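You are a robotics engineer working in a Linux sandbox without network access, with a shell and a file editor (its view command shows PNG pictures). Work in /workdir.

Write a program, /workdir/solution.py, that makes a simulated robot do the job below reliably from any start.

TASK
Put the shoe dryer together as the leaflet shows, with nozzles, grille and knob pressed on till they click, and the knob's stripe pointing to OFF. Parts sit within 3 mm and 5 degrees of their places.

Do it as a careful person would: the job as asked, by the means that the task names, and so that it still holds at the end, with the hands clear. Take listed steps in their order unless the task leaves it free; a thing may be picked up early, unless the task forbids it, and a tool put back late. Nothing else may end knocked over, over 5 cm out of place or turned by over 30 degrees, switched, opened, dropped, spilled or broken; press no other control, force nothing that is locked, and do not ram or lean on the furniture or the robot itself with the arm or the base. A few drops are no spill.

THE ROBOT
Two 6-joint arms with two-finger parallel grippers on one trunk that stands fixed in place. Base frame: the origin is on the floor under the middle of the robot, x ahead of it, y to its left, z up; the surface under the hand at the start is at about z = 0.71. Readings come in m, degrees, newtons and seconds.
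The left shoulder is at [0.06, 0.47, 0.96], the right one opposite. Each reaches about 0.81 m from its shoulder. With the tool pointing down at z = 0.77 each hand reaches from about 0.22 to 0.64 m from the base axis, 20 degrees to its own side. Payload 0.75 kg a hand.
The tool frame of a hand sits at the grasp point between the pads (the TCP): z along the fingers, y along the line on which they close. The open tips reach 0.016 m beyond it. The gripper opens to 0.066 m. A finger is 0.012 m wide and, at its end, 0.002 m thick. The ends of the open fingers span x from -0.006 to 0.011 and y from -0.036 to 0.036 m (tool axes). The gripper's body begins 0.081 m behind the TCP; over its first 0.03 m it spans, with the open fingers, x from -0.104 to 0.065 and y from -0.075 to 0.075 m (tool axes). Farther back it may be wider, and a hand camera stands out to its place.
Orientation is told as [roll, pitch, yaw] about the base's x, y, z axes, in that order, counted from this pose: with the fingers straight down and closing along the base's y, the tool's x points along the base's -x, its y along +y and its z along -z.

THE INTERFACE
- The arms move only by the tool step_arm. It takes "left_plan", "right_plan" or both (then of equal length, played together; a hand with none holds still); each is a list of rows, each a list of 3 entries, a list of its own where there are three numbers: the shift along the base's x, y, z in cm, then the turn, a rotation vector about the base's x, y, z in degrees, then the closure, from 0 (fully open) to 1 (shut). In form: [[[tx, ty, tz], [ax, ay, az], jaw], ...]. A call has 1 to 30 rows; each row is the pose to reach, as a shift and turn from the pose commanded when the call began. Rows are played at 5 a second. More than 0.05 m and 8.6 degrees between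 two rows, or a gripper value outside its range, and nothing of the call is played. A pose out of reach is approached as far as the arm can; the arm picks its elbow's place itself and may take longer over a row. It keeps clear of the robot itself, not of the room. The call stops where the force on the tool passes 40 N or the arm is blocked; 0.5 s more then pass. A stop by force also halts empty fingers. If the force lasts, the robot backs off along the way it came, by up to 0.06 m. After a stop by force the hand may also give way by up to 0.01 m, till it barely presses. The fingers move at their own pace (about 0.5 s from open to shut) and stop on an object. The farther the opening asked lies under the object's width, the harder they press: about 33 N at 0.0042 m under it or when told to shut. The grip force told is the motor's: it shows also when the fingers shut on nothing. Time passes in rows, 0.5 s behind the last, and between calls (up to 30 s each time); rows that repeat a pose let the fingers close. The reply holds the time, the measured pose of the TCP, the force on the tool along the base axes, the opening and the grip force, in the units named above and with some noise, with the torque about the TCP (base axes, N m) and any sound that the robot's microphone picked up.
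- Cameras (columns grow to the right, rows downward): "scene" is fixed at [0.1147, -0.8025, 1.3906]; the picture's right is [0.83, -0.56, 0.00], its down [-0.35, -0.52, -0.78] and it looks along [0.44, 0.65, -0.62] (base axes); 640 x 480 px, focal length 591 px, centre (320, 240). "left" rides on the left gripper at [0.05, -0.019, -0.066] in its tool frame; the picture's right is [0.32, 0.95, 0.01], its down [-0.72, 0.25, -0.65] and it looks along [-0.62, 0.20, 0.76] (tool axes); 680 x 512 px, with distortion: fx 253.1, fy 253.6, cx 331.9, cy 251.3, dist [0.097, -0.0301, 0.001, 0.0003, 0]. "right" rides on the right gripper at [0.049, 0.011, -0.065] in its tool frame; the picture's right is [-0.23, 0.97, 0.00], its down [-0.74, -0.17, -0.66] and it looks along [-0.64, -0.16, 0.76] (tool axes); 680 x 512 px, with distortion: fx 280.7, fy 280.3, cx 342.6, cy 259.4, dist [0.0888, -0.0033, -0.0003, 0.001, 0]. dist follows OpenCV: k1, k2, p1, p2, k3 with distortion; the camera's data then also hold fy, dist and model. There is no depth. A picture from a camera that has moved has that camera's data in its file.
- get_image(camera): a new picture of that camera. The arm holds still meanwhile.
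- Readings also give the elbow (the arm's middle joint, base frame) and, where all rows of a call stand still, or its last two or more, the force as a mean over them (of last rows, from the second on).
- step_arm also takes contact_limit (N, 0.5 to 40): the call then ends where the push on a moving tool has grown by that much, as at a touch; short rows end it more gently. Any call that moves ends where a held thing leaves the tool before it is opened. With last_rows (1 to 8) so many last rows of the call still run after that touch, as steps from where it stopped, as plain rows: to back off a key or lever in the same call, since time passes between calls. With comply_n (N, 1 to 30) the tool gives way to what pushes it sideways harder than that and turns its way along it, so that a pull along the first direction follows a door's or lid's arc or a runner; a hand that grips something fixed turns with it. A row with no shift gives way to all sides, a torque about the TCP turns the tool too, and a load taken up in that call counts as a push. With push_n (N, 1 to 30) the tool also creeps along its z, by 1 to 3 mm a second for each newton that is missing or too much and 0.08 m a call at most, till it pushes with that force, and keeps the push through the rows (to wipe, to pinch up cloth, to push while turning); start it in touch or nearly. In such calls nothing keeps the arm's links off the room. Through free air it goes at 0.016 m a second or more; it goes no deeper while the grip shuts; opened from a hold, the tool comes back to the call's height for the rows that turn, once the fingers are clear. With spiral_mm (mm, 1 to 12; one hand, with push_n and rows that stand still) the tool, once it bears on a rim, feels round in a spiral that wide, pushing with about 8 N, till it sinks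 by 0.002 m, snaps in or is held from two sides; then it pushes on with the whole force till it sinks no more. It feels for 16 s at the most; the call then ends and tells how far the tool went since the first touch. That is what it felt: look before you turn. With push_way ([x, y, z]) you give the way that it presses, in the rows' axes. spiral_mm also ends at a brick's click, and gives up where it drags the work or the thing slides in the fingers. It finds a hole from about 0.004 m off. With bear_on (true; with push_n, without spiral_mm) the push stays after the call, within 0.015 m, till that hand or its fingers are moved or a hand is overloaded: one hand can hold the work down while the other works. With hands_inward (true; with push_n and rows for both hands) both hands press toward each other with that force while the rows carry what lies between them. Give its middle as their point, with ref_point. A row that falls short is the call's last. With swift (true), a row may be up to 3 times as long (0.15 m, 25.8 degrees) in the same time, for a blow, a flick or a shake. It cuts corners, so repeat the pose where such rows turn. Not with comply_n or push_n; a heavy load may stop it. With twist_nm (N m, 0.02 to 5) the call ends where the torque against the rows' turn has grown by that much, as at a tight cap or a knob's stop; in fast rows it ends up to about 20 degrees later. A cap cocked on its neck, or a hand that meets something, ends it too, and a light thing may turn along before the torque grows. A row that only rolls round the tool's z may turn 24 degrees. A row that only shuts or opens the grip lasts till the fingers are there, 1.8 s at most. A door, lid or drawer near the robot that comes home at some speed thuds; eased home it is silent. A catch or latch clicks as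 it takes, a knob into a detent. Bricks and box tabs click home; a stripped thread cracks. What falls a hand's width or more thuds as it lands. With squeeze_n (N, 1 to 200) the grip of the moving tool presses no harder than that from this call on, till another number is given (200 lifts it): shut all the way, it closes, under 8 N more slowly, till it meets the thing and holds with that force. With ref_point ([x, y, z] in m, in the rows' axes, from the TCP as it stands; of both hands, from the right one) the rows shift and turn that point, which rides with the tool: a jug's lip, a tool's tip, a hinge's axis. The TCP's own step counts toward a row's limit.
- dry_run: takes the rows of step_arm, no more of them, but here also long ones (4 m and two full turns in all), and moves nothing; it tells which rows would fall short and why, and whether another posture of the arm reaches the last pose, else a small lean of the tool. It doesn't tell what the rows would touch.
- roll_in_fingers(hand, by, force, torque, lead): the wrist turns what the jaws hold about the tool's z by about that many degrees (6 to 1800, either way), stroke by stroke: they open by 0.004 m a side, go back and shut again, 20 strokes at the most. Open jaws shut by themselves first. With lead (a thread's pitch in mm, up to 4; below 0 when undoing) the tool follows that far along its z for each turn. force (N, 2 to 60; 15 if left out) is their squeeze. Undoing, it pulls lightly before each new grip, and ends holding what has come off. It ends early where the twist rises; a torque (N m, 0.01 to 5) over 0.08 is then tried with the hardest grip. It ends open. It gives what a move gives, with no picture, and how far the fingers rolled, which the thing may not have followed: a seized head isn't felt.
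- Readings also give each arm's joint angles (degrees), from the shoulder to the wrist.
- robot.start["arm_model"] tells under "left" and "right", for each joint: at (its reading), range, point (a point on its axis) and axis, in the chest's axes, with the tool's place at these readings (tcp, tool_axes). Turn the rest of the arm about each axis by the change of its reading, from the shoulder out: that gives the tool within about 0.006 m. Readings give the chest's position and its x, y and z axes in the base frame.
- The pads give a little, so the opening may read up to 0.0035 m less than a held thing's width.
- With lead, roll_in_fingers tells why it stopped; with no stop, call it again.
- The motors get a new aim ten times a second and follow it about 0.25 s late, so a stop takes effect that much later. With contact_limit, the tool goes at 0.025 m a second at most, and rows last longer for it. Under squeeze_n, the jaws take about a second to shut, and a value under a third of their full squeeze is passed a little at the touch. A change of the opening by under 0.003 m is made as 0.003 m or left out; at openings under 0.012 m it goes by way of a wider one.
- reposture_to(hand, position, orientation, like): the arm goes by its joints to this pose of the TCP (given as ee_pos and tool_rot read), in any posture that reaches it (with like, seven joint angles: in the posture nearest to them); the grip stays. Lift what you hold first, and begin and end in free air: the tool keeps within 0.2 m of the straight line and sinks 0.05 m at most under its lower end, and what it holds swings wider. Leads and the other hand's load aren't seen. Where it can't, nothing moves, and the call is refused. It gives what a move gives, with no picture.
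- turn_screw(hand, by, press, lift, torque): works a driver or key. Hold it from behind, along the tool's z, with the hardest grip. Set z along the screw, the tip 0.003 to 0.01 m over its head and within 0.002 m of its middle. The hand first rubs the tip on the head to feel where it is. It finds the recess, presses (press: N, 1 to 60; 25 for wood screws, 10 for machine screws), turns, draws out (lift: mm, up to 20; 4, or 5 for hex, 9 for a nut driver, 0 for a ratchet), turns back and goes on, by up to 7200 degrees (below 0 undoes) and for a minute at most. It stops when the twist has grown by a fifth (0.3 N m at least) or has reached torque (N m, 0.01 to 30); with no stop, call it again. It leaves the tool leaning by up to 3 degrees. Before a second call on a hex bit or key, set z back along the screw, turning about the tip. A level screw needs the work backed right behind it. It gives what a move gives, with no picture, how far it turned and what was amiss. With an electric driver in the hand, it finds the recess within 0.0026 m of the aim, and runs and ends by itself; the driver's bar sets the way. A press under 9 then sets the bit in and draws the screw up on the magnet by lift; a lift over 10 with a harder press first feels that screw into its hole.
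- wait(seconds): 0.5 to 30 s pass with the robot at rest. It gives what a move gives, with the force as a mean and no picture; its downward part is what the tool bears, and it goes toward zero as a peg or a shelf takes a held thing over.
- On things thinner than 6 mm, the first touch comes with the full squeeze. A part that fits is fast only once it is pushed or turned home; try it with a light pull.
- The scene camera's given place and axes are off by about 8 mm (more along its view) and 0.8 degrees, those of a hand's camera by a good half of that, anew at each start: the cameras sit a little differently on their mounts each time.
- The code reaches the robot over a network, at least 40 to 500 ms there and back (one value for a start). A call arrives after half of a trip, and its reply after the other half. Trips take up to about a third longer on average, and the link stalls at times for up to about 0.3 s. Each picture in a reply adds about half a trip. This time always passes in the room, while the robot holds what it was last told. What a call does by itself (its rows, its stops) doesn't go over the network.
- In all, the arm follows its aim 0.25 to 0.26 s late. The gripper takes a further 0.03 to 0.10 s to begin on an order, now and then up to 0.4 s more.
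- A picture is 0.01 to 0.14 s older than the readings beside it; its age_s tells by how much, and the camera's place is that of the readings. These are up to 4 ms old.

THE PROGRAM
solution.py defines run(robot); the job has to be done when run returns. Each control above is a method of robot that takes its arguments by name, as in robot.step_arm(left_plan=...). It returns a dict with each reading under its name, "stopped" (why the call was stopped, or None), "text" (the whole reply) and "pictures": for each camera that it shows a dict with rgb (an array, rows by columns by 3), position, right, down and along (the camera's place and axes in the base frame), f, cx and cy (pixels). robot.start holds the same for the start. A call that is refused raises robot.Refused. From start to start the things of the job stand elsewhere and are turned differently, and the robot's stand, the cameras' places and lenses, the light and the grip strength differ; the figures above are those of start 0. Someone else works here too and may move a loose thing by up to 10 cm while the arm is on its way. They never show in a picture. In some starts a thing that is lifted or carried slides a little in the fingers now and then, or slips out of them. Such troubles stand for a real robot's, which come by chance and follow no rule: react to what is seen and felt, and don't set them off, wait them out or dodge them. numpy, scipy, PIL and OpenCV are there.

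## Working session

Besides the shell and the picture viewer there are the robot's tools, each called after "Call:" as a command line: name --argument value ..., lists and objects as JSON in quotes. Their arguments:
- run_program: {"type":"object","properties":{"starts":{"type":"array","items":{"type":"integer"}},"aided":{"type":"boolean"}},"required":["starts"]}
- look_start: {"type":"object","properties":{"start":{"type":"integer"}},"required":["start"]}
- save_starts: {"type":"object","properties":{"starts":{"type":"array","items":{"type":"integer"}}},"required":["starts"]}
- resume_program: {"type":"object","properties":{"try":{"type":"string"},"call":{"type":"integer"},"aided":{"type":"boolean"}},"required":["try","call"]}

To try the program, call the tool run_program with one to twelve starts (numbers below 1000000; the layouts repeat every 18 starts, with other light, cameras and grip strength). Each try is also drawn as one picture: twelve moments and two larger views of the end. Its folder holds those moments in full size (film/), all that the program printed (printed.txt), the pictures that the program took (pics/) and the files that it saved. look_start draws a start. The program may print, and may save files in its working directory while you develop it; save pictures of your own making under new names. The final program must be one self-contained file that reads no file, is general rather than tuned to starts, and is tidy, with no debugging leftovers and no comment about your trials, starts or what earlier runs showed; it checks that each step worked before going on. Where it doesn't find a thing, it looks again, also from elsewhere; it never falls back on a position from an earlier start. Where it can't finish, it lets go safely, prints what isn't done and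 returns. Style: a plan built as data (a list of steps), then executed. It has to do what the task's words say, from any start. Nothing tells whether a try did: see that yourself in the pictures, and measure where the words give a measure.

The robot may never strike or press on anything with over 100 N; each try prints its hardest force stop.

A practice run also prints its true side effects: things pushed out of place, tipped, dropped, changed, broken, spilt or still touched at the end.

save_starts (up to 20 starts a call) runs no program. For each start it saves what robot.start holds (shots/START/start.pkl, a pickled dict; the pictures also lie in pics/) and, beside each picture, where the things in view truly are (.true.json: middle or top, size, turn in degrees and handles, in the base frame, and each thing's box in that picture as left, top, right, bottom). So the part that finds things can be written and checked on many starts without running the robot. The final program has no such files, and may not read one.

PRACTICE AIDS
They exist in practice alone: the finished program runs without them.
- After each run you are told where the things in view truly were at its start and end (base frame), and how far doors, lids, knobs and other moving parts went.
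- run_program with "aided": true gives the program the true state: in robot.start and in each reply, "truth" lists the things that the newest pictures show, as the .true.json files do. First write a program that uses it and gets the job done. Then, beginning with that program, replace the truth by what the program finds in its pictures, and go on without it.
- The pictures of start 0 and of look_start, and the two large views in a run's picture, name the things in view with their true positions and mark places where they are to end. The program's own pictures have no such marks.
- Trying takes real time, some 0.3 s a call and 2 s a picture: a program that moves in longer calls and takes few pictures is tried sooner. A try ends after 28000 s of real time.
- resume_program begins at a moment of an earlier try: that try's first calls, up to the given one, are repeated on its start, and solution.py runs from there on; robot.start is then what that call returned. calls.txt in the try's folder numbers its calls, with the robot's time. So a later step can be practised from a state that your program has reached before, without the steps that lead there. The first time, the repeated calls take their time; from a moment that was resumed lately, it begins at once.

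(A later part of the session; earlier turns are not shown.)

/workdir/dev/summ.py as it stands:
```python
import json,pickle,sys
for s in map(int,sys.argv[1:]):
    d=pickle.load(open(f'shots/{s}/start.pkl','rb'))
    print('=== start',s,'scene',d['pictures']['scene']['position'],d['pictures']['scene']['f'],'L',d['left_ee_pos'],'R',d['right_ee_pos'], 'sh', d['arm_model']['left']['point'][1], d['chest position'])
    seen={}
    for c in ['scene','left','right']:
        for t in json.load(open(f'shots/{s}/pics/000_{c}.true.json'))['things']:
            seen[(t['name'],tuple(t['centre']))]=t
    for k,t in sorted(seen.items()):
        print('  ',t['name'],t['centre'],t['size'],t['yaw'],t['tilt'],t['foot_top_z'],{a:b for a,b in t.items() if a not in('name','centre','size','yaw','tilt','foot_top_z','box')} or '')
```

View /workdir/view/scenes0.png

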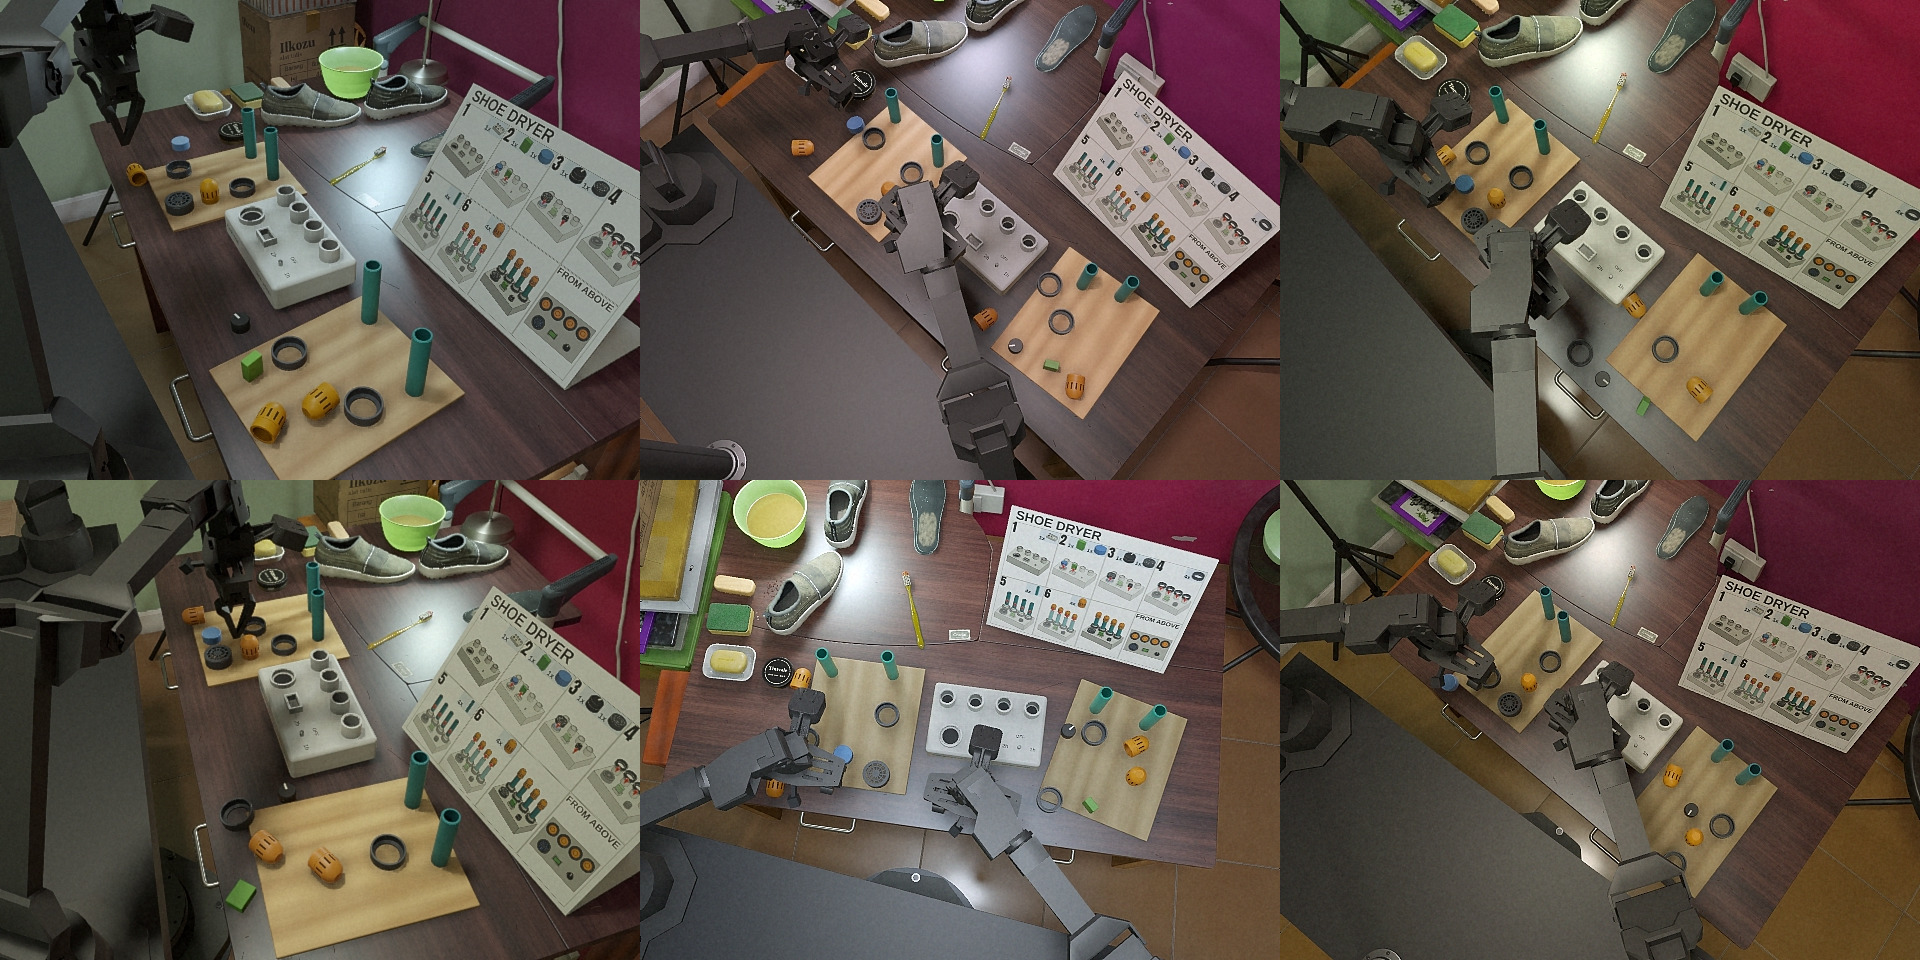

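View /workdir/view/leaf0.png

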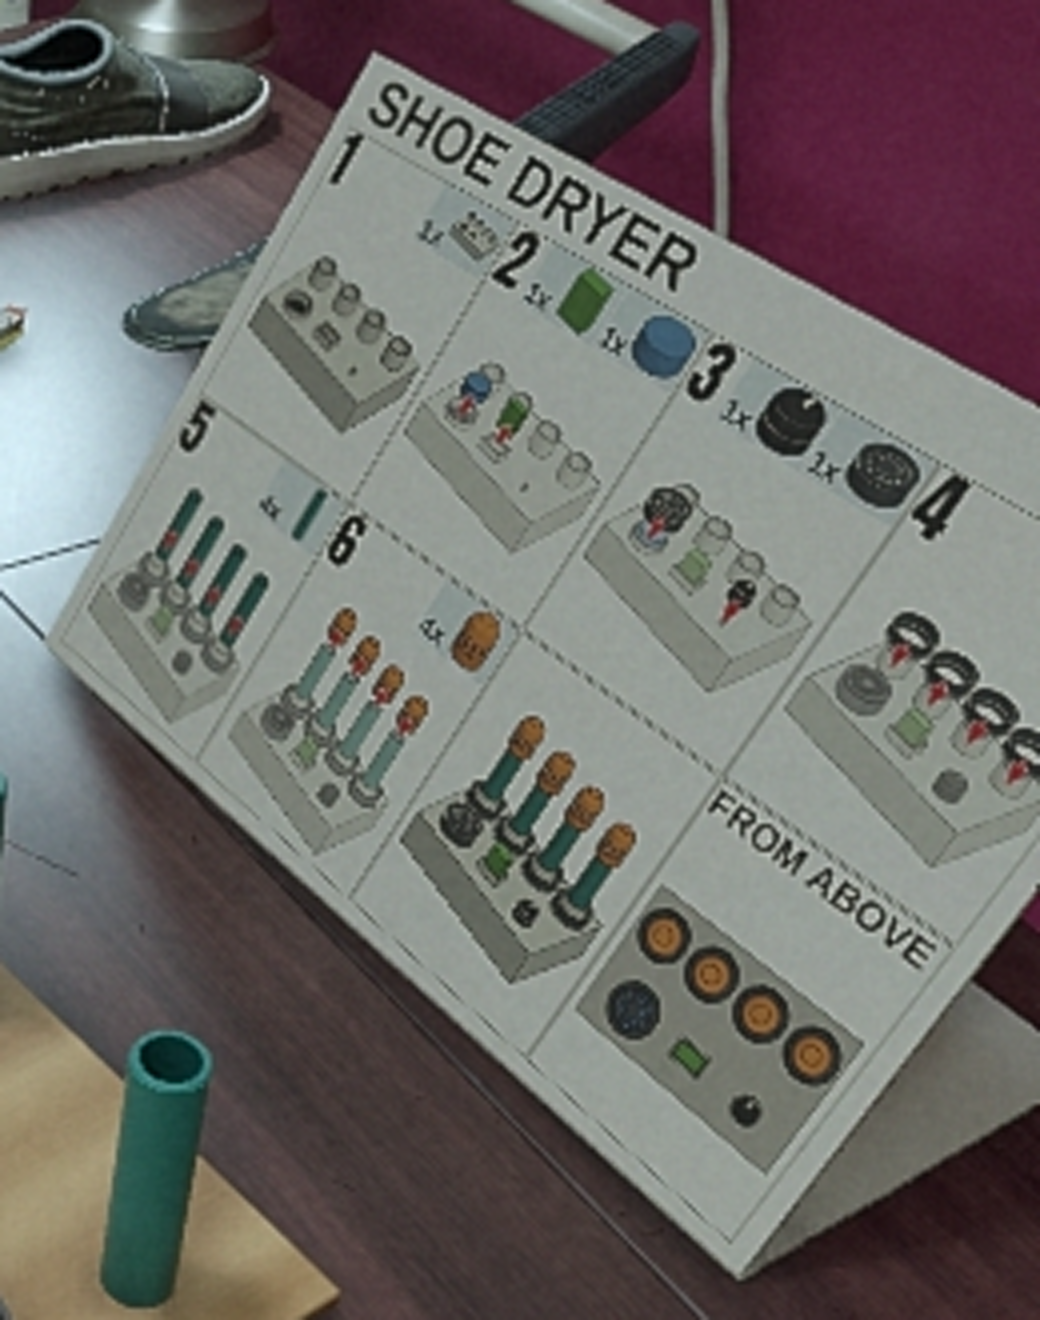

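View /workdir/view/scenes1.png

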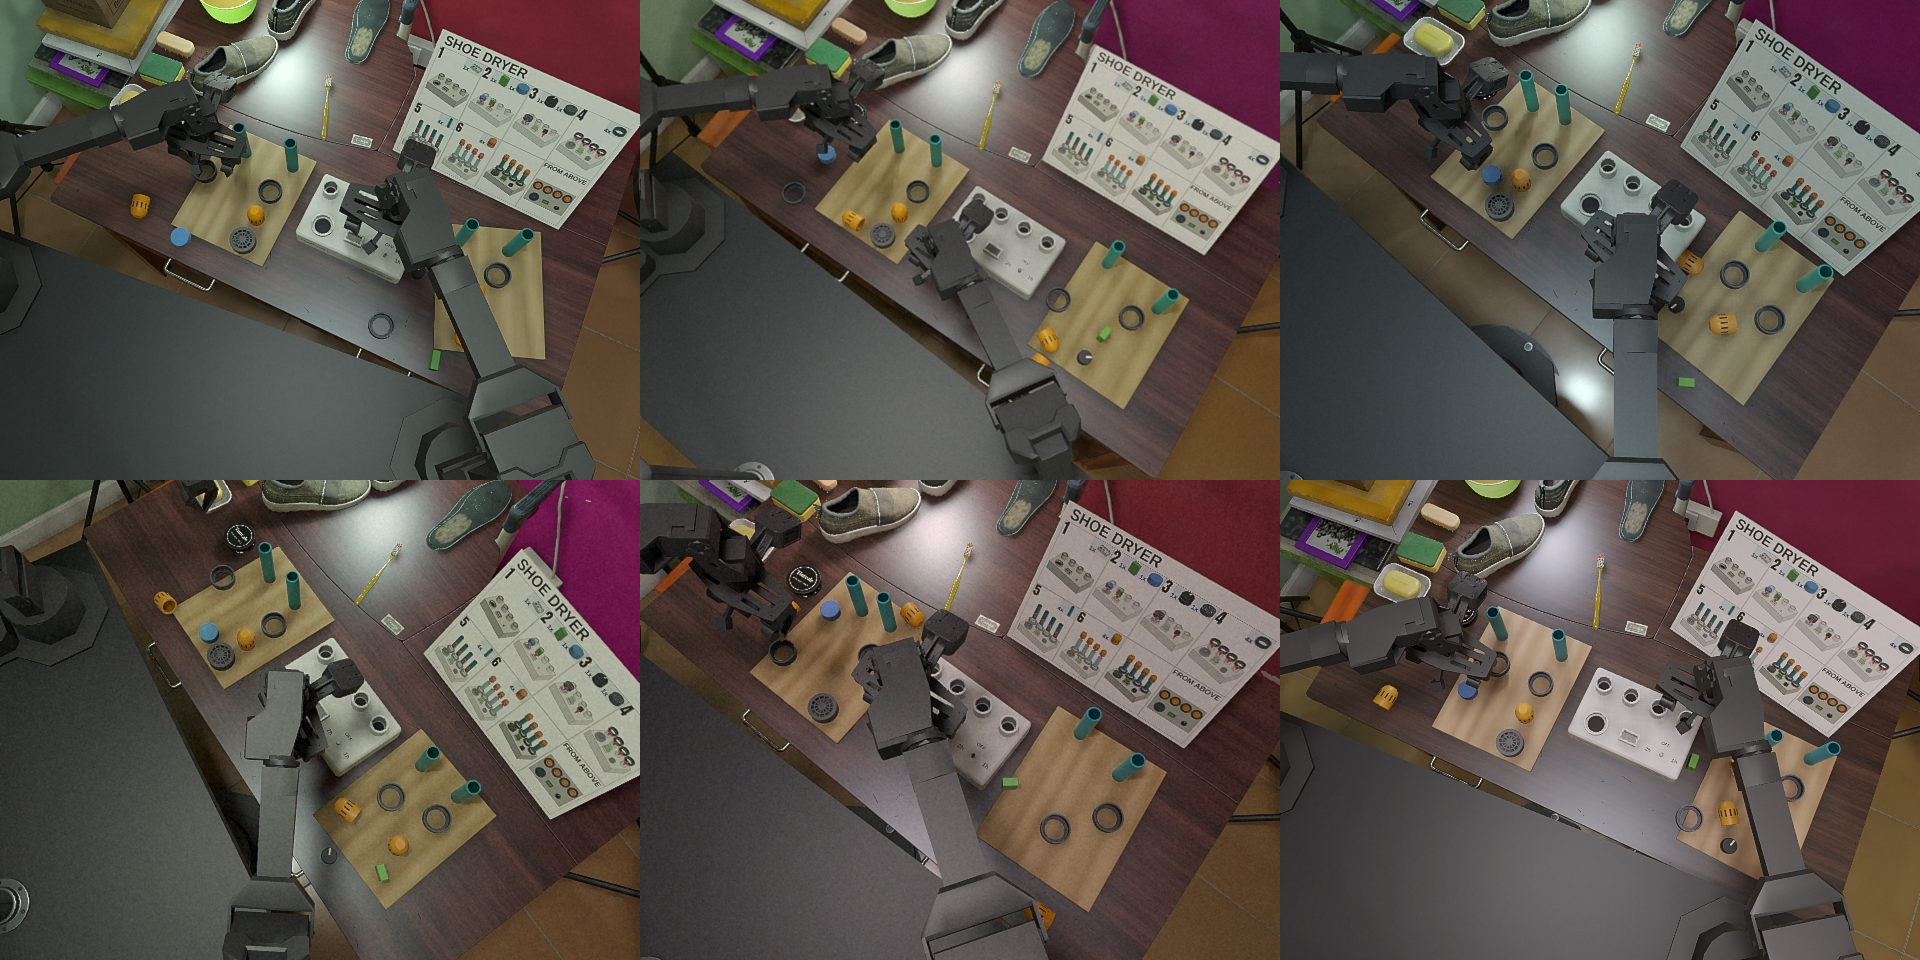

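View /workdir/view/scenes2.png

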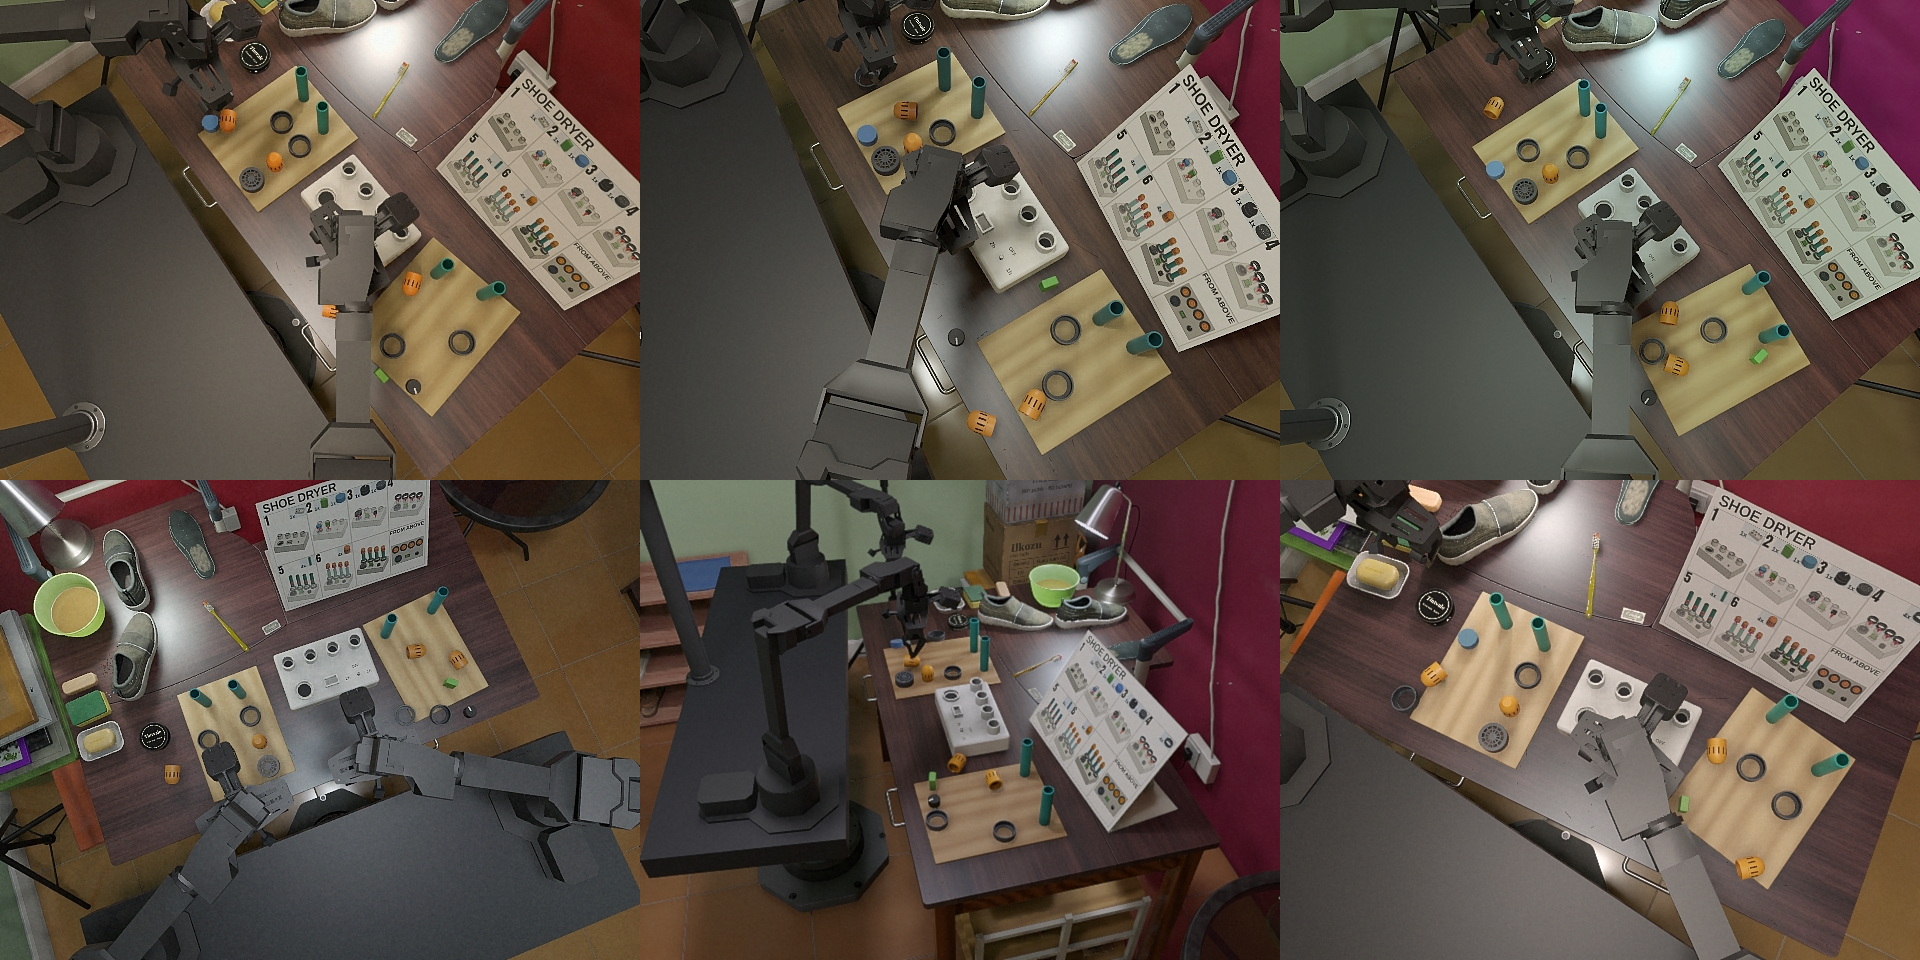

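```bash
cd /workdir; python3 dev/summ.py $(seq 0 17) > /tmp/all.txt; for n in "air filter" "scent" "grille" "knob"; do grep "$n" /tmp/all.txt; done; grep -E "pipe|cup" /tmp/all.txt | awk '$10!=0'; grep -vE "air filter|scent|grille|knob|pipe|cup|nozzle|dryer|===" /tmp/all.txt
```

```text
   air filter [0.5, 0.382, 0.719] [0.04, 0.04, 0.018] 154.0 0 [0.71, 0.728] 
   air filter [0.455, 0.415, 0.719] [0.04, 0.04, 0.018] 34.0 15 [0.703, 0.735] 
   air filter [0.4, 0.218, 0.729] [0.039, 0.039, 0.018] -166.0 0 [0.72, 0.738] 
   air filter [0.332, 0.263, 0.719] [0.041, 0.041, 0.019] -153.0 0 [0.71, 0.729] 
   air filter [0.419, 0.193, 0.725] [0.041, 0.041, 0.019] -130.0 0 [0.716, 0.734] 
   air filter [0.329, 0.327, 0.729] [0.041, 0.041, 0.018] -167.0 16 [0.714, 0.745] 
   air filter [0.309, 0.197, 0.72] [0.042, 0.042, 0.019] -56.0 13 [0.705, 0.736] 
   air filter [0.407, 0.396, 0.713] [0.039, 0.039, 0.018] -76.0 0 [0.704, 0.722] 
   air filter [0.427, 0.184, 0.728] [0.041, 0.041, 0.019] 18.0 0 [0.719, 0.737] 
   air filter [0.315, 0.339, 0.736] [0.041, 0.041, 0.018] 156.0 0 [0.727, 0.745] 
   air filter [0.481, 0.247, 0.723] [0.041, 0.041, 0.019] 19.0 0 [0.714, 0.732] 
   air filter [0.369, 0.198, 0.737] [0.041, 0.041, 0.019] -68.0 0 [0.727, 0.746] 
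   air filter [0.327, 0.443, 0.728] [0.041, 0.041, 0.018] 84.0 0 [0.719, 0.737] 
   air filter [0.32, 0.233, 0.719] [0.042, 0.042, 0.019] 15.0 0 [0.71, 0.729] 
   air filter [0.314, 0.29, 0.728] [0.04, 0.04, 0.018] 61.0 0 [0.719, 0.737] 
   air filter [0.308, 0.167, 0.733] [0.041, 0.041, 0.018] 26.0 16 [0.716, 0.749] 
   air filter [0.325, 0.231, 0.727] [0.04, 0.04, 0.018] -21.0 20 [0.71, 0.745] 
   air filter [0.44, 0.35, 0.728] [0.04, 0.04, 0.018] 46.0 0 [0.718, 0.737] 
   scent cartridge [0.325, -0.299, 0.737] [0.028, 0.015, 0.038] -166.0 0 [0.718, 0.756] 
   scent cartridge [0.364, -0.29, 0.732] [0.028, 0.015, 0.038] 120.0 0 [0.714, 0.751] 
   scent cartridge [0.356, -0.37, 0.735] [0.028, 0.015, 0.037] -164.0 18 [0.713, 0.757] 
   scent cartridge [0.277, -0.348, 0.71] [0.029, 0.016, 0.039] 135.0 90 [0.703, 0.718] 
   scent cartridge [0.443, -0.35, 0.735] [0.03, 0.016, 0.039] 51.0 0 [0.716, 0.755] 
   scent cartridge [0.295, -0.219, 0.743] [0.029, 0.015, 0.039] -101.0 0 [0.724, 0.762] 
   scent cartridge [0.238, -0.413, 0.722] [0.03, 0.016, 0.04] 7.0 90 [0.707, 0.737] 
   scent cartridge [0.44, -0.349, 0.731] [0.028, 0.015, 0.037] 177.0 0 [0.712, 0.749] 
   scent cartridge [0.361, -0.377, 0.73] [0.03, 0.016, 0.039] -54.0 0 [0.711, 0.75] 
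   scent cartridge [0.387, -0.263, 0.746] [0.029, 0.016, 0.039] -102.0 0 [0.727, 0.766] 
   scent cartridge [0.39, -0.267, 0.733] [0.029, 0.016, 0.039] 126.0 0 [0.714, 0.753] 
   scent cartridge [0.396, -0.308, 0.739] [0.03, 0.016, 0.039] -180.0 0 [0.719, 0.758] 
   scent cartridge [0.313, -0.254, 0.73] [0.029, 0.015, 0.039] -83.0 0 [0.71, 0.749] 
   scent cartridge [0.511, -0.208, 0.722] [0.03, 0.016, 0.04] 175.0 0 [0.702, 0.742] 
   scent cartridge [0.519, -0.381, 0.738] [0.029, 0.015, 0.038] -173.0 0 [0.719, 0.758] 
   scent cartridge [0.391, -0.426, 0.746] [0.029, 0.016, 0.039] 49.0 0 [0.727, 0.766] 
   scent cartridge [0.378, -0.379, 0.739] [0.029, 0.015, 0.038] 82.0 0 [0.72, 0.758] 
   scent cartridge [0.384, -0.192, 0.738] [0.029, 0.015, 0.038] -157.0 0 [0.718, 0.757] 
   filter grille [0.4, 0.145, 0.729] [0.055, 0.053, 0.022] -97.0 0 [0.718, 0.739] 
   filter grille [0.328, 0.225, 0.724] [0.055, 0.053, 0.022] -88.0 0 [0.714, 0.735] 
   filter grille [0.362, 0.137, 0.731] [0.054, 0.052, 0.021] -86.0 0 [0.72, 0.742] 
   filter grille [0.334, 0.186, 0.721] [0.057, 0.055, 0.023] -89.0 0 [0.71, 0.733] 
   filter grille [0.396, 0.11, 0.727] [0.058, 0.055, 0.023] -84.0 0 [0.716, 0.738] 
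   filter grille [0.368, 0.169, 0.735] [0.056, 0.054, 0.022] -94.0 0 [0.724, 0.746] 
   filter grille [0.347, 0.061, 0.726] [0.058, 0.055, 0.023] -96.0 0 [0.715, 0.738] 
   filter grille [0.329, 0.159, 0.723] [0.055, 0.052, 0.022] -87.0 0 [0.712, 0.733] 
   filter grille [0.388, 0.123, 0.73] [0.058, 0.055, 0.023] -87.0 0 [0.719, 0.741] 
   filter grille [0.314, 0.277, 0.738] [0.057, 0.054, 0.022] -84.0 0 [0.727, 0.749] 
   filter grille [0.304, 0.117, 0.725] [0.057, 0.054, 0.022] -93.0 0 [0.714, 0.736] 
   filter grille [0.294, 0.065, 0.739] [0.058, 0.055, 0.023] -93.0 0 [0.727, 0.75] 
   filter grille [0.329, 0.266, 0.73] [0.056, 0.054, 0.022] -87.0 0 [0.719, 0.741] 
   filter grille [0.332, 0.163, 0.721] [0.058, 0.055, 0.023] -85.0 0 [0.71, 0.733] 
   filter grille [0.34, 0.204, 0.73] [0.056, 0.053, 0.022] -90.0 0 [0.719, 0.741] 
   filter grille [0.356, 0.099, 0.738] [0.057, 0.054, 0.022] -89.0 0 [0.727, 0.749] 
   filter grille [0.336, 0.043, 0.731] [0.056, 0.053, 0.022] -84.0 0 [0.72, 0.742] 
   filter grille [0.298, 0.186, 0.729] [0.056, 0.053, 0.022] -83.0 0 [0.718, 0.741] 
   drip cup [0.298, -0.208, 0.716] [0.055, 0.052, 0.018] -164.0 10 [0.701, 0.731] 
   drip cup [0.323, -0.372, 0.733] [0.055, 0.052, 0.018] 50.0 13 [0.716, 0.75] 
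   drip cup [0.354, -0.284, 0.732] [0.055, 0.052, 0.018] 45.0 12 [0.716, 0.749] 
   drip cup [0.453, 0.259, 0.725] [0.053, 0.051, 0.017] 12.0 10 [0.712, 0.738] 
   drip cup [0.268, 0.383, 0.723] [0.054, 0.051, 0.017] 5.0 9 [0.711, 0.736] 
```

```bash
cd /workdir; grep -E "nozzle|===" /tmp/all.txt | cut -c1-100 | sed 's/scene.*//' ; grep pipe /tmp/all.txt | awk '{print $3,$4}' | tr '\n' ' '
```

```text
=== start 0 
   air nozzle [0.303, -0.389, 0.736] [0.036, 0.036, 0.046] 25.0 90 [0.718, 0.754] 
   air nozzle [0.366, 0.3, 0.728] [0.036, 0.036, 0.046] 84.0 90 [0.71, 0.746] 
   air nozzle [0.37, -0.401, 0.736] [0.036, 0.036, 0.046] -171.0 90 [0.718, 0.754] 
   air nozzle [0.462, 0.137, 0.74] [0.036, 0.036, 0.046] -97.0 0 [0.718, 0.763] 
=== start 1 
   air nozzle [0.327, 0.453, 0.723] [0.036, 0.036, 0.045] -44.0 90 [0.705, 0.741] 
   air nozzle [0.342, -0.128, 0.723] [0.036, 0.036, 0.045] -9.0 90 [0.705, 0.741] 
   air nozzle [0.366, -0.353, 0.731] [0.036, 0.036, 0.045] -146.0 90 [0.713, 0.749] 
   air nozzle [0.392, 0.228, 0.736] [0.036, 0.036, 0.045] -88.0 0 [0.714, 0.759] 
=== start 2 
   air nozzle [0.405, 0.294, 0.738] [0.035, 0.035, 0.045] -171.0 90 [0.72, 0.756] 
   air nozzle [0.428, 0.142, 0.743] [0.035, 0.035, 0.045] -86.0 0 [0.72, 0.765] 
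   air nozzle [0.454, -0.419, 0.738] [0.035, 0.035, 0.045] 0.0 90 [0.718, 0.759] 
   air nozzle [0.479, -0.225, 0.73] [0.035, 0.035, 0.045] -7.0 90 [0.709, 0.751] 
=== start 3 
   air nozzle [0.304, 0.334, 0.729] [0.037, 0.037, 0.047] -153.0 90 [0.71, 0.747] 
   air nozzle [0.331, -0.293, 0.729] [0.037, 0.037, 0.047] -5.0 90 [0.71, 0.747] 
   air nozzle [0.401, 0.187, 0.734] [0.037, 0.037, 0.047] -89.0 0 [0.71, 0.757] 
   air nozzle [0.408, -0.348, 0.729] [0.037, 0.037, 0.047] -8.0 90 [0.71, 0.747] 
=== start 4 
   air nozzle [0.317, 0.315, 0.726] [0.038, 0.038, 0.047] -171.0 90 [0.707, 0.745] 
   air nozzle [0.529, -0.434, 0.739] [0.038, 0.038, 0.047] 8.0 0 [0.716, 0.763] 
   air nozzle [0.563, 0.335, 0.726] [0.038, 0.038, 0.047] 87.0 90 [0.701, 0.751] 
   air nozzle [0.597, -0.424, 0.734] [0.038, 0.038, 0.047] -50.0 90 [0.716, 0.753] 
=== start 5 
   air nozzle [0.358, -0.354, 0.747] [0.037, 0.037, 0.046] -96.0 0 [0.724, 0.77] 
   air nozzle [0.431, 0.414, 0.734] [0.037, 0.037, 0.046] -157.0 90 [0.715, 0.752] 
   air nozzle [0.438, 0.164, 0.747] [0.037, 0.037, 0.046] -94.0 0 [0.724, 0.77] 
   air nozzle [0.443, -0.242, 0.742] [0.037, 0.037, 0.046] -168.0 90 [0.724, 0.761] 
=== start 6 
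   air nozzle [0.306, -0.459, 0.734] [0.038, 0.038, 0.048] 157.0 90 [0.715, 0.753] 
   air nozzle [0.344, 0.314, 0.726] [0.038, 0.038, 0.048] -165.0 90 [0.707, 0.745] 
   air nozzle [0.392, -0.456, 0.734] [0.038, 0.038, 0.048] -176.0 90 [0.715, 0.753] 
   air nozzle [0.411, 0.055, 0.739] [0.038, 0.038, 0.048] -96.0 0 [0.715, 0.763] 
=== start 7 
   air nozzle [0.301, -0.277, 0.722] [0.036, 0.036, 0.045] 180.0 90 [0.704, 0.74] 
   air nozzle [0.315, 0.235, 0.73] [0.036, 0.036, 0.045] 74.0 90 [0.712, 0.747] 
   air nozzle [0.359, -0.267, 0.73] [0.036, 0.036, 0.045] -86.0 90 [0.712, 0.747] 
   air nozzle [0.392, 0.163, 0.734] [0.036, 0.036, 0.045] -87.0 0 [0.712, 0.757] 
=== start 8 
   air nozzle [0.457, 0.127, 0.742] [0.037, 0.037, 0.047] -87.0 0 [0.719, 0.766] 
   air nozzle [0.476, 0.344, 0.73] [0.037, 0.037, 0.047] -168.0 90 [0.711, 0.748] 
   air nozzle [0.489, -0.363, 0.737] [0.037, 0.037, 0.047] 141.0 90 [0.719, 0.756] 
   air nozzle [0.545, -0.246, 0.736] [0.037, 0.037, 0.047] 121.0 81 [0.713, 0.76] 
=== start 9 
   air nozzle [0.262, 0.451, 0.74] [0.037, 0.037, 0.047] 129.0 113 [0.711, 0.77] 
   air nozzle [0.377, 0.283, 0.75] [0.037, 0.037, 0.047] -84.0 0 [0.727, 0.773] 
   air nozzle [0.387, -0.13, 0.745] [0.037, 0.037, 0.047] 103.0 90 [0.727, 0.764] 
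   air nozzle [0.44, -0.236, 0.75] [0.037, 0.037, 0.047] 57.0 0 [0.727, 0.773] 
=== start 10 
   air nozzle [0.226, -0.265, 0.724] [0.037, 0.037, 0.047] 29.0 90 [0.706, 0.743] 
   air nozzle [0.228, -0.437, 0.724] [0.037, 0.037, 0.047] 91.0 90 [0.706, 0.743] 
   air nozzle [0.424, 0.319, 0.724] [0.037, 0.037, 0.047] -180.0 90 [0.706, 0.743] 
   air nozzle [0.568, 0.093, 0.732] [0.037, 0.037, 0.047] -104.0 90 [0.714, 0.751] 
=== start 11 
   air nozzle [0.291, 0.353, 0.738] [0.037, 0.037, 0.047] -97.0 90 [0.711, 0.764] 
   air nozzle [0.321, -0.41, 0.746] [0.037, 0.037, 0.047] 29.0 90 [0.727, 0.765] 
   air nozzle [0.364, 0.061, 0.751] [0.037, 0.037, 0.047] -93.0 0 [0.727, 0.775] 
   air nozzle [0.425, -0.409, 0.746] [0.037, 0.037, 0.047] -58.0 90 [0.727, 0.765] 
=== start 12 
   air nozzle [0.311, -0.086, 0.729] [0.037, 0.037, 0.046] -47.0 90 [0.71, 0.747] 
   air nozzle [0.361, 0.419, 0.737] [0.037, 0.037, 0.046] -124.0 90 [0.719, 0.755] 
   air nozzle [0.395, 0.27, 0.742] [0.037, 0.037, 0.046] -87.0 0 [0.719, 0.765] 
   air nozzle [0.48, -0.139, 0.737] [0.037, 0.037, 0.046] -145.0 90 [0.719, 0.755] 
=== start 13 
   air nozzle [0.284, -0.378, 0.721] [0.038, 0.038, 0.048] 46.0 90 [0.697, 0.746] 
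   air nozzle [0.384, -0.39, 0.729] [0.038, 0.038, 0.048] -53.0 90 [0.71, 0.748] 
   air nozzle [0.395, 0.168, 0.734] [0.038, 0.038, 0.048] -85.0 0 [0.71, 0.758] 
   air nozzle [0.413, 0.248, 0.729] [0.038, 0.038, 0.048] 151.0 90 [0.71, 0.748] 
=== start 14 
   air nozzle [0.375, -0.297, 0.737] [0.037, 0.037, 0.046] -57.0 90 [0.719, 0.756] 
   air nozzle [0.402, 0.429, 0.729] [0.037, 0.037, 0.046] 31.0 90 [0.711, 0.747] 
   air nozzle [0.409, 0.204, 0.742] [0.037, 0.037, 0.046] -90.0 0 [0.719, 0.765] 
   air nozzle [0.43, -0.204, 0.737] [0.037, 0.037, 0.046] 43.0 90 [0.719, 0.756] 
=== start 15 
   air nozzle [0.424, 0.099, 0.75] [0.037, 0.037, 0.047] -89.0 0 [0.727, 0.773] 
   air nozzle [0.424, 0.339, 0.737] [0.037, 0.037, 0.047] 159.0 90 [0.718, 0.755] 
   air nozzle [0.444, -0.47, 0.745] [0.037, 0.037, 0.047] 12.0 90 [0.727, 0.764] 
   air nozzle [0.505, -0.376, 0.745] [0.037, 0.037, 0.047] -102.0 90 [0.727, 0.764] 
=== start 16 
   air nozzle [0.366, 0.119, 0.738] [0.036, 0.036, 0.046] -13.0 90 [0.72, 0.756] 
   air nozzle [0.406, 0.05, 0.743] [0.036, 0.036, 0.046] -84.0 0 [0.72, 0.766] 
   air nozzle [0.449, -0.312, 0.731] [0.036, 0.036, 0.046] 146.0 90 [0.708, 0.753] 
   air nozzle [0.528, -0.388, 0.738] [0.036, 0.036, 0.046] 99.0 90 [0.72, 0.756] 
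=== start 17 
   air nozzle [0.336, 0.36, 0.737] [0.037, 0.037, 0.046] -149.0 90 [0.718, 0.755] 
   air nozzle [0.351, -0.353, 0.737] [0.037, 0.037, 0.046] -37.0 90 [0.718, 0.755] 
   air nozzle [0.366, 0.194, 0.741] [0.037, 0.037, 0.046] -83.0 0 [0.718, 0.765] 
   air nozzle [0.504, -0.195, 0.737] [0.037, 0.037, 0.046] -133.0 90 [0.718, 0.755] 
[0.5, -0.446, [0.529, -0.303, [0.608, 0.137, [0.61, 0.242, [0.526, 0.208, [0.534, 0.363, [0.543, -0.219, [0.58, -0.294, [0.567, 0.286, [0.582, 0.164, [0.608, -0.299, [0.638, -0.38, [0.554, 0.2, [0.573, 0.303, [0.58, -0.376, [0.581, -0.265, [0.599, 0.275, [0.627, 0.14, [0.652, -0.435, [0.662, -0.321, [0.532, -0.375, [0.545, -0.301, [0.591, 0.166, [0.618, 0.237, [0.508, -0.394, [0.525, -0.504, [0.555, 0.14, [0.558, 0.022, [0.523, 0.272, [0.548, 0.18, [0.561, -0.41, [0.582, -0.269, [0.605, 0.234, [0.626, 0.159, [0.656, -0.438, [0.671, -0.329, [0.492, 0.4, [0.51, 0.315, [0.565, -0.125, [0.594, -0.212, [0.522, 0.195, [0.527, 0.124, [0.53, -0.428, [0.559, -0.323, [0.48, -0.432, [0.496, -0.541, [0.516, 0.183, [0.519, 0.04, [0.538, 0.278, [0.543, -0.15, [0.548, 0.374, [0.596, -0.245, [0.518, 0.276, [0.552, 0.187, [0.57, -0.308, [0.601, -0.381, [0.561, -0.361, [0.566, 0.225, [0.571, 0.294, [0.6, -0.262, [0.563, 0.104, [0.574, 0.197, [0.582, -0.32, [0.602, -0.466, [0.562, 0.169, [0.579, 0.072, [0.613, -0.367, [0.628, -0.526, [0.512, 0.306, [0.513, 0.211, [0.581, -0.379, [0.628, -0.255, 
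```

```bash
cd /workdir; cat > solution.py <<'E'
import numpy as np, pickle, time
from scipy.spatial.transform import Rotation as Rot
R0=np.diag([-1.,1,-1])
def run(robot):
    st=robot.start
    print(st.keys())
    print(st.get('truth'))
    cmd={h:(np.array(st[h+'_ee_pos']),Rot.from_euler('xyz',st[h+'_tool_rot'],degrees=True).as_matrix()@R0) for h in('left','right')}
    log=[]
    def go(h,p,rpy,jaw=0,**k):
        R=Rot.from_euler('xyz',rpy,degrees=True).as_matrix()@R0
        d=np.array(p)-cmd[h][0]; rv=Rot.from_matrix(R@cmd[h][1].T).as_rotvec(degrees=True)
        n=int(max(np.linalg.norm(d)/0.04,np.linalg.norm(rv)/8))+1
        rows=[[list(d*100*i/n),list(rv*i/n),jaw] for i in range(1,n+1)]
        t=time.time()
        r=robot.step_arm(**{h+'_plan':rows},**k)
        cmd[h]=(np.array(p),R)
        print('GO',h,p,rpy,n,'real',round(time.time()-t,2),list(r['pictures']));print(r['text'])
        log.append(r)
        return r
    def pic(c):
        t=time.time()
        r=robot.get_image(camera=c); log.append(r)
        print('PIC',c,round(time.time()-t,2),r.keys()); print(r['text'])
    go('left',[0.35,0.3,1.0],[0,0,0])
    go('right',[0.45,-0.095,0.90],[0,0,0]); pic('right')
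    go('right',[0.50,-0.095,0.86],[0,0,0]); pic('right')
    go('right',[0.50,-0.095,0.86],[0,30,0]); pic('right')
    go('right',[0.47,-0.16,0.82],[0,0,0]); pic('right')
    go('right',[0.47,-0.16,0.82],[0,0,0],1); pic('right')
    go('right',[0.37,-0.21,0.80],[0,0,0],0); pic('right')
    go('right',[0.34,-0.39,0.80],[0,0,0],0); pic('right')
    go('left',[0.42,0.14,0.80],[0,0,0],0); pic('left')
    pic('scene')
    pickle.dump(log,open('log.pkl','wb'))
E
```

```text
(no output)
```

Call:
run_program --starts '[0]' --aided true

```text
start 0: the program ran to its end; ended at 18 s after 18 calls; force stops 0; side effects: none; picture: runs/003_start0/film.png
truly, at the start (base frame, m): shoe dryer middle [0.504, -0.095, 0.751], turned -97.0 degrees; drip cup middle [0.449, 0.268, 0.726], turned -179.0 degrees; air pipe middle [0.61, 0.242, 0.775], turned 161.0 degrees; drip cup middle [0.53, 0.129, 0.726], turned -97.0 degrees; air pipe middle [0.608, 0.137, 0.775], turned -27.0 degrees; drip cup middle [0.386, -0.299, 0.726], turned 83.0 degrees; air pipe middle [0.529, -0.303, 0.775], turned 141.0 degrees; drip cup middle [0.421, -0.433, 0.726], turned -29.0 degrees; air pipe middle [0.5, -0.446, 0.775], turned -88.0 degrees; air filter middle [0.5, 0.382, 0.719], turned 154.0 degrees; scent cartridge middle [0.325, -0.299, 0.737], turned -166.0 degrees; air nozzle middle [0.366, 0.3, 0.728], turned 84.0 degrees; air nozzle middle [0.462, 0.137, 0.74], turned -97.0 degrees; air nozzle middle [0.37, -0.401, 0.736], turned -171.0 degrees; air nozzle middle [0.303, -0.389, 0.736], turned 25.0 degrees; filter grille middle [0.4, 0.145, 0.729], turned -97.0 degrees
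truly, at the end (base frame, m): shoe dryer middle [0.504, -0.095, 0.751], turned -97.0 degrees; drip cup middle [0.449, 0.268, 0.726], turned -179.0 degrees; air pipe middle [0.61, 0.242, 0.775], turned 161.0 degrees; drip cup middle [0.53, 0.129, 0.726], turned -97.0 degrees; air pipe middle [0.608, 0.137, 0.775], turned -27.0 degrees; drip cup middle [0.386, -0.299, 0.726], turned 83.0 degrees; air pipe middle [0.529, -0.303, 0.775], turned 141.0 degrees; drip cup middle [0.421, -0.433, 0.726], turned -29.0 degrees; air pipe middle [0.5, -0.446, 0.775], turned -88.0 degrees; air filter middle [0.5, 0.382, 0.719], turned 154.0 degrees; scent cartridge middle [0.325, -0.299, 0.737], turned -166.0 degrees; air nozzle middle [0.366, 0.3, 0.728], turned 84.0 degrees; air nozzle middle [0.462, 0.137, 0.74], turned -97.0 degrees; air nozzle middle [0.37, -0.401, 0.736], turned -171.0 degrees; air nozzle middle [0.303, -0.389, 0.736], turned 25.0 degrees; filter grille middle [0.4, 0.145, 0.729], turned -97.0 degrees
left_joint angles: [30.7, -2.4, 0.0, 104.7, 0.2, 78.7, 30.9]
left_elbow: [0.1, 0.4459, 1.262]
right_ee_pos: [0.3677, -0.2142, 0.7985]
right_tool_rot: [-0.6, -20.5, 0.1]
right_wrist_force: [4.1, 4.9, -4.4]
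right_moment: [-0.1, 0.05, -0.08]
right_gripper_width: 0.066
right_grasp_force: 0.2
right_joint angles: [47.3, 20.9, 0.0, 120.3, -32.8, 29.2, 74.9]
right_elbow: [0.1699, -0.3508, 1.219]
right joints allow a turn about the tool's z of: [100.0, -250.0]
chest position: [-0.0001, 0.0003, 0.96]
chest axes: [[1.0, 0.0, 0.0], [0.0, 1.0, 0.0], [0.0, 0.0, 1.0]]
PIC right 0.68 dict_keys(['stopped', 'text', 'taken', 'truth', 'pictures'])
taken
GO right [0.34, -0.39, 0.8] [0, 0, 0] 5 real 1.19 []
time_s: 14.9
left_ee_pos: [0.3489, 0.2976, 0.9983]
left_tool_rot: [0.4, 1.0, 0.3]
left_wrist_force: [5.7, -4.1, 1.3]
left_moment: [0.11, 0.1, 0.0]
left_gripper_width: 0.066
left_grasp_force: 0.1
left_joint angles: [30.7, -2.4, 0.0, 104.7, 0.2, 78.7, 30.9]
left_elbow: [0.1, 0.4459, 1.262]
right_ee_pos: [0.3342, -0.388, 0.8004]
right_tool_rot: [0.3, -20.6, 0.3]
right_wrist_force: [5.3, 1.3, -3.4]
right_moment: [-0.1, 0.02, -0.01]
right_gripper_width: 0.066
right_grasp_force: 0.1
right_joint angles: [21.6, 4.5, 0.0, 148.5, -43.0, 10.4, 62.5]
right_elbow: [0.137, -0.4391, 1.254]
right joints allow a turn about the tool's z of: [120.0, -240.0]
chest position: [-0.0001, 0.0003, 0.96]
chest axes: [[1.0, 0.0, 0.0], [0.0, 1.0, 0.0], [0.0, 0.0, 1.0]]
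PIC right 0.84 dict_keys(['stopped', 'text', 'taken', 'truth', 'pictures'])
taken
GO left [0.42, 0.14, 0.8] [0, 0, 0] 7 real 1.47 []
time_s: 17.6
left_ee_pos: [0.4152, 0.1478, 0.8039]
left_tool_rot: [0.0, 0.2, 0.2]
left_wrist_force: [-5.9, 5.4, 1.1]
left_moment: [0.14, 0.07, -0.01]
left_gripper_width: 0.066
left_grasp_force: 0.1
left_joint angles: [42.2, 36.7, 0.0, 85.8, 0.1, 57.7, 42.3]
left_elbow: [0.228, 0.3171, 1.1652]
right_ee_pos: [0.3342, -0.3899, 0.8004]
right_tool_rot: [0.3, -20.6, 0.1]
right_wrist_force: [4.7, 1.4, -4.2]
right_moment: [-0.19, 0.09, -0.03]
right_gripper_width: 0.066
right_grasp_force: 0.1
right_joint angles: [21.1, 4.4, 0.0, 148.6, -42.6, 10.3, 61.9]
right_elbow: [0.1369, -0.4401, 1.2551]
left joints allow a turn about the tool's z of: [210.0, -130.0]
chest position: [-0.0001, 0.0003, 0.96]
chest axes: [[1.0, 0.0, 0.0], [0.0, 1.0, 0.0], [0.0, 0.0, 1.0]]
PIC left 0.9 dict_keys(['stopped', 'text', 'taken', 'truth', 'pictures'])
taken
PIC scene 0.56 dict_keys(['stopped', 'text', 'taken', 'truth', 'pictures'])
taken
```

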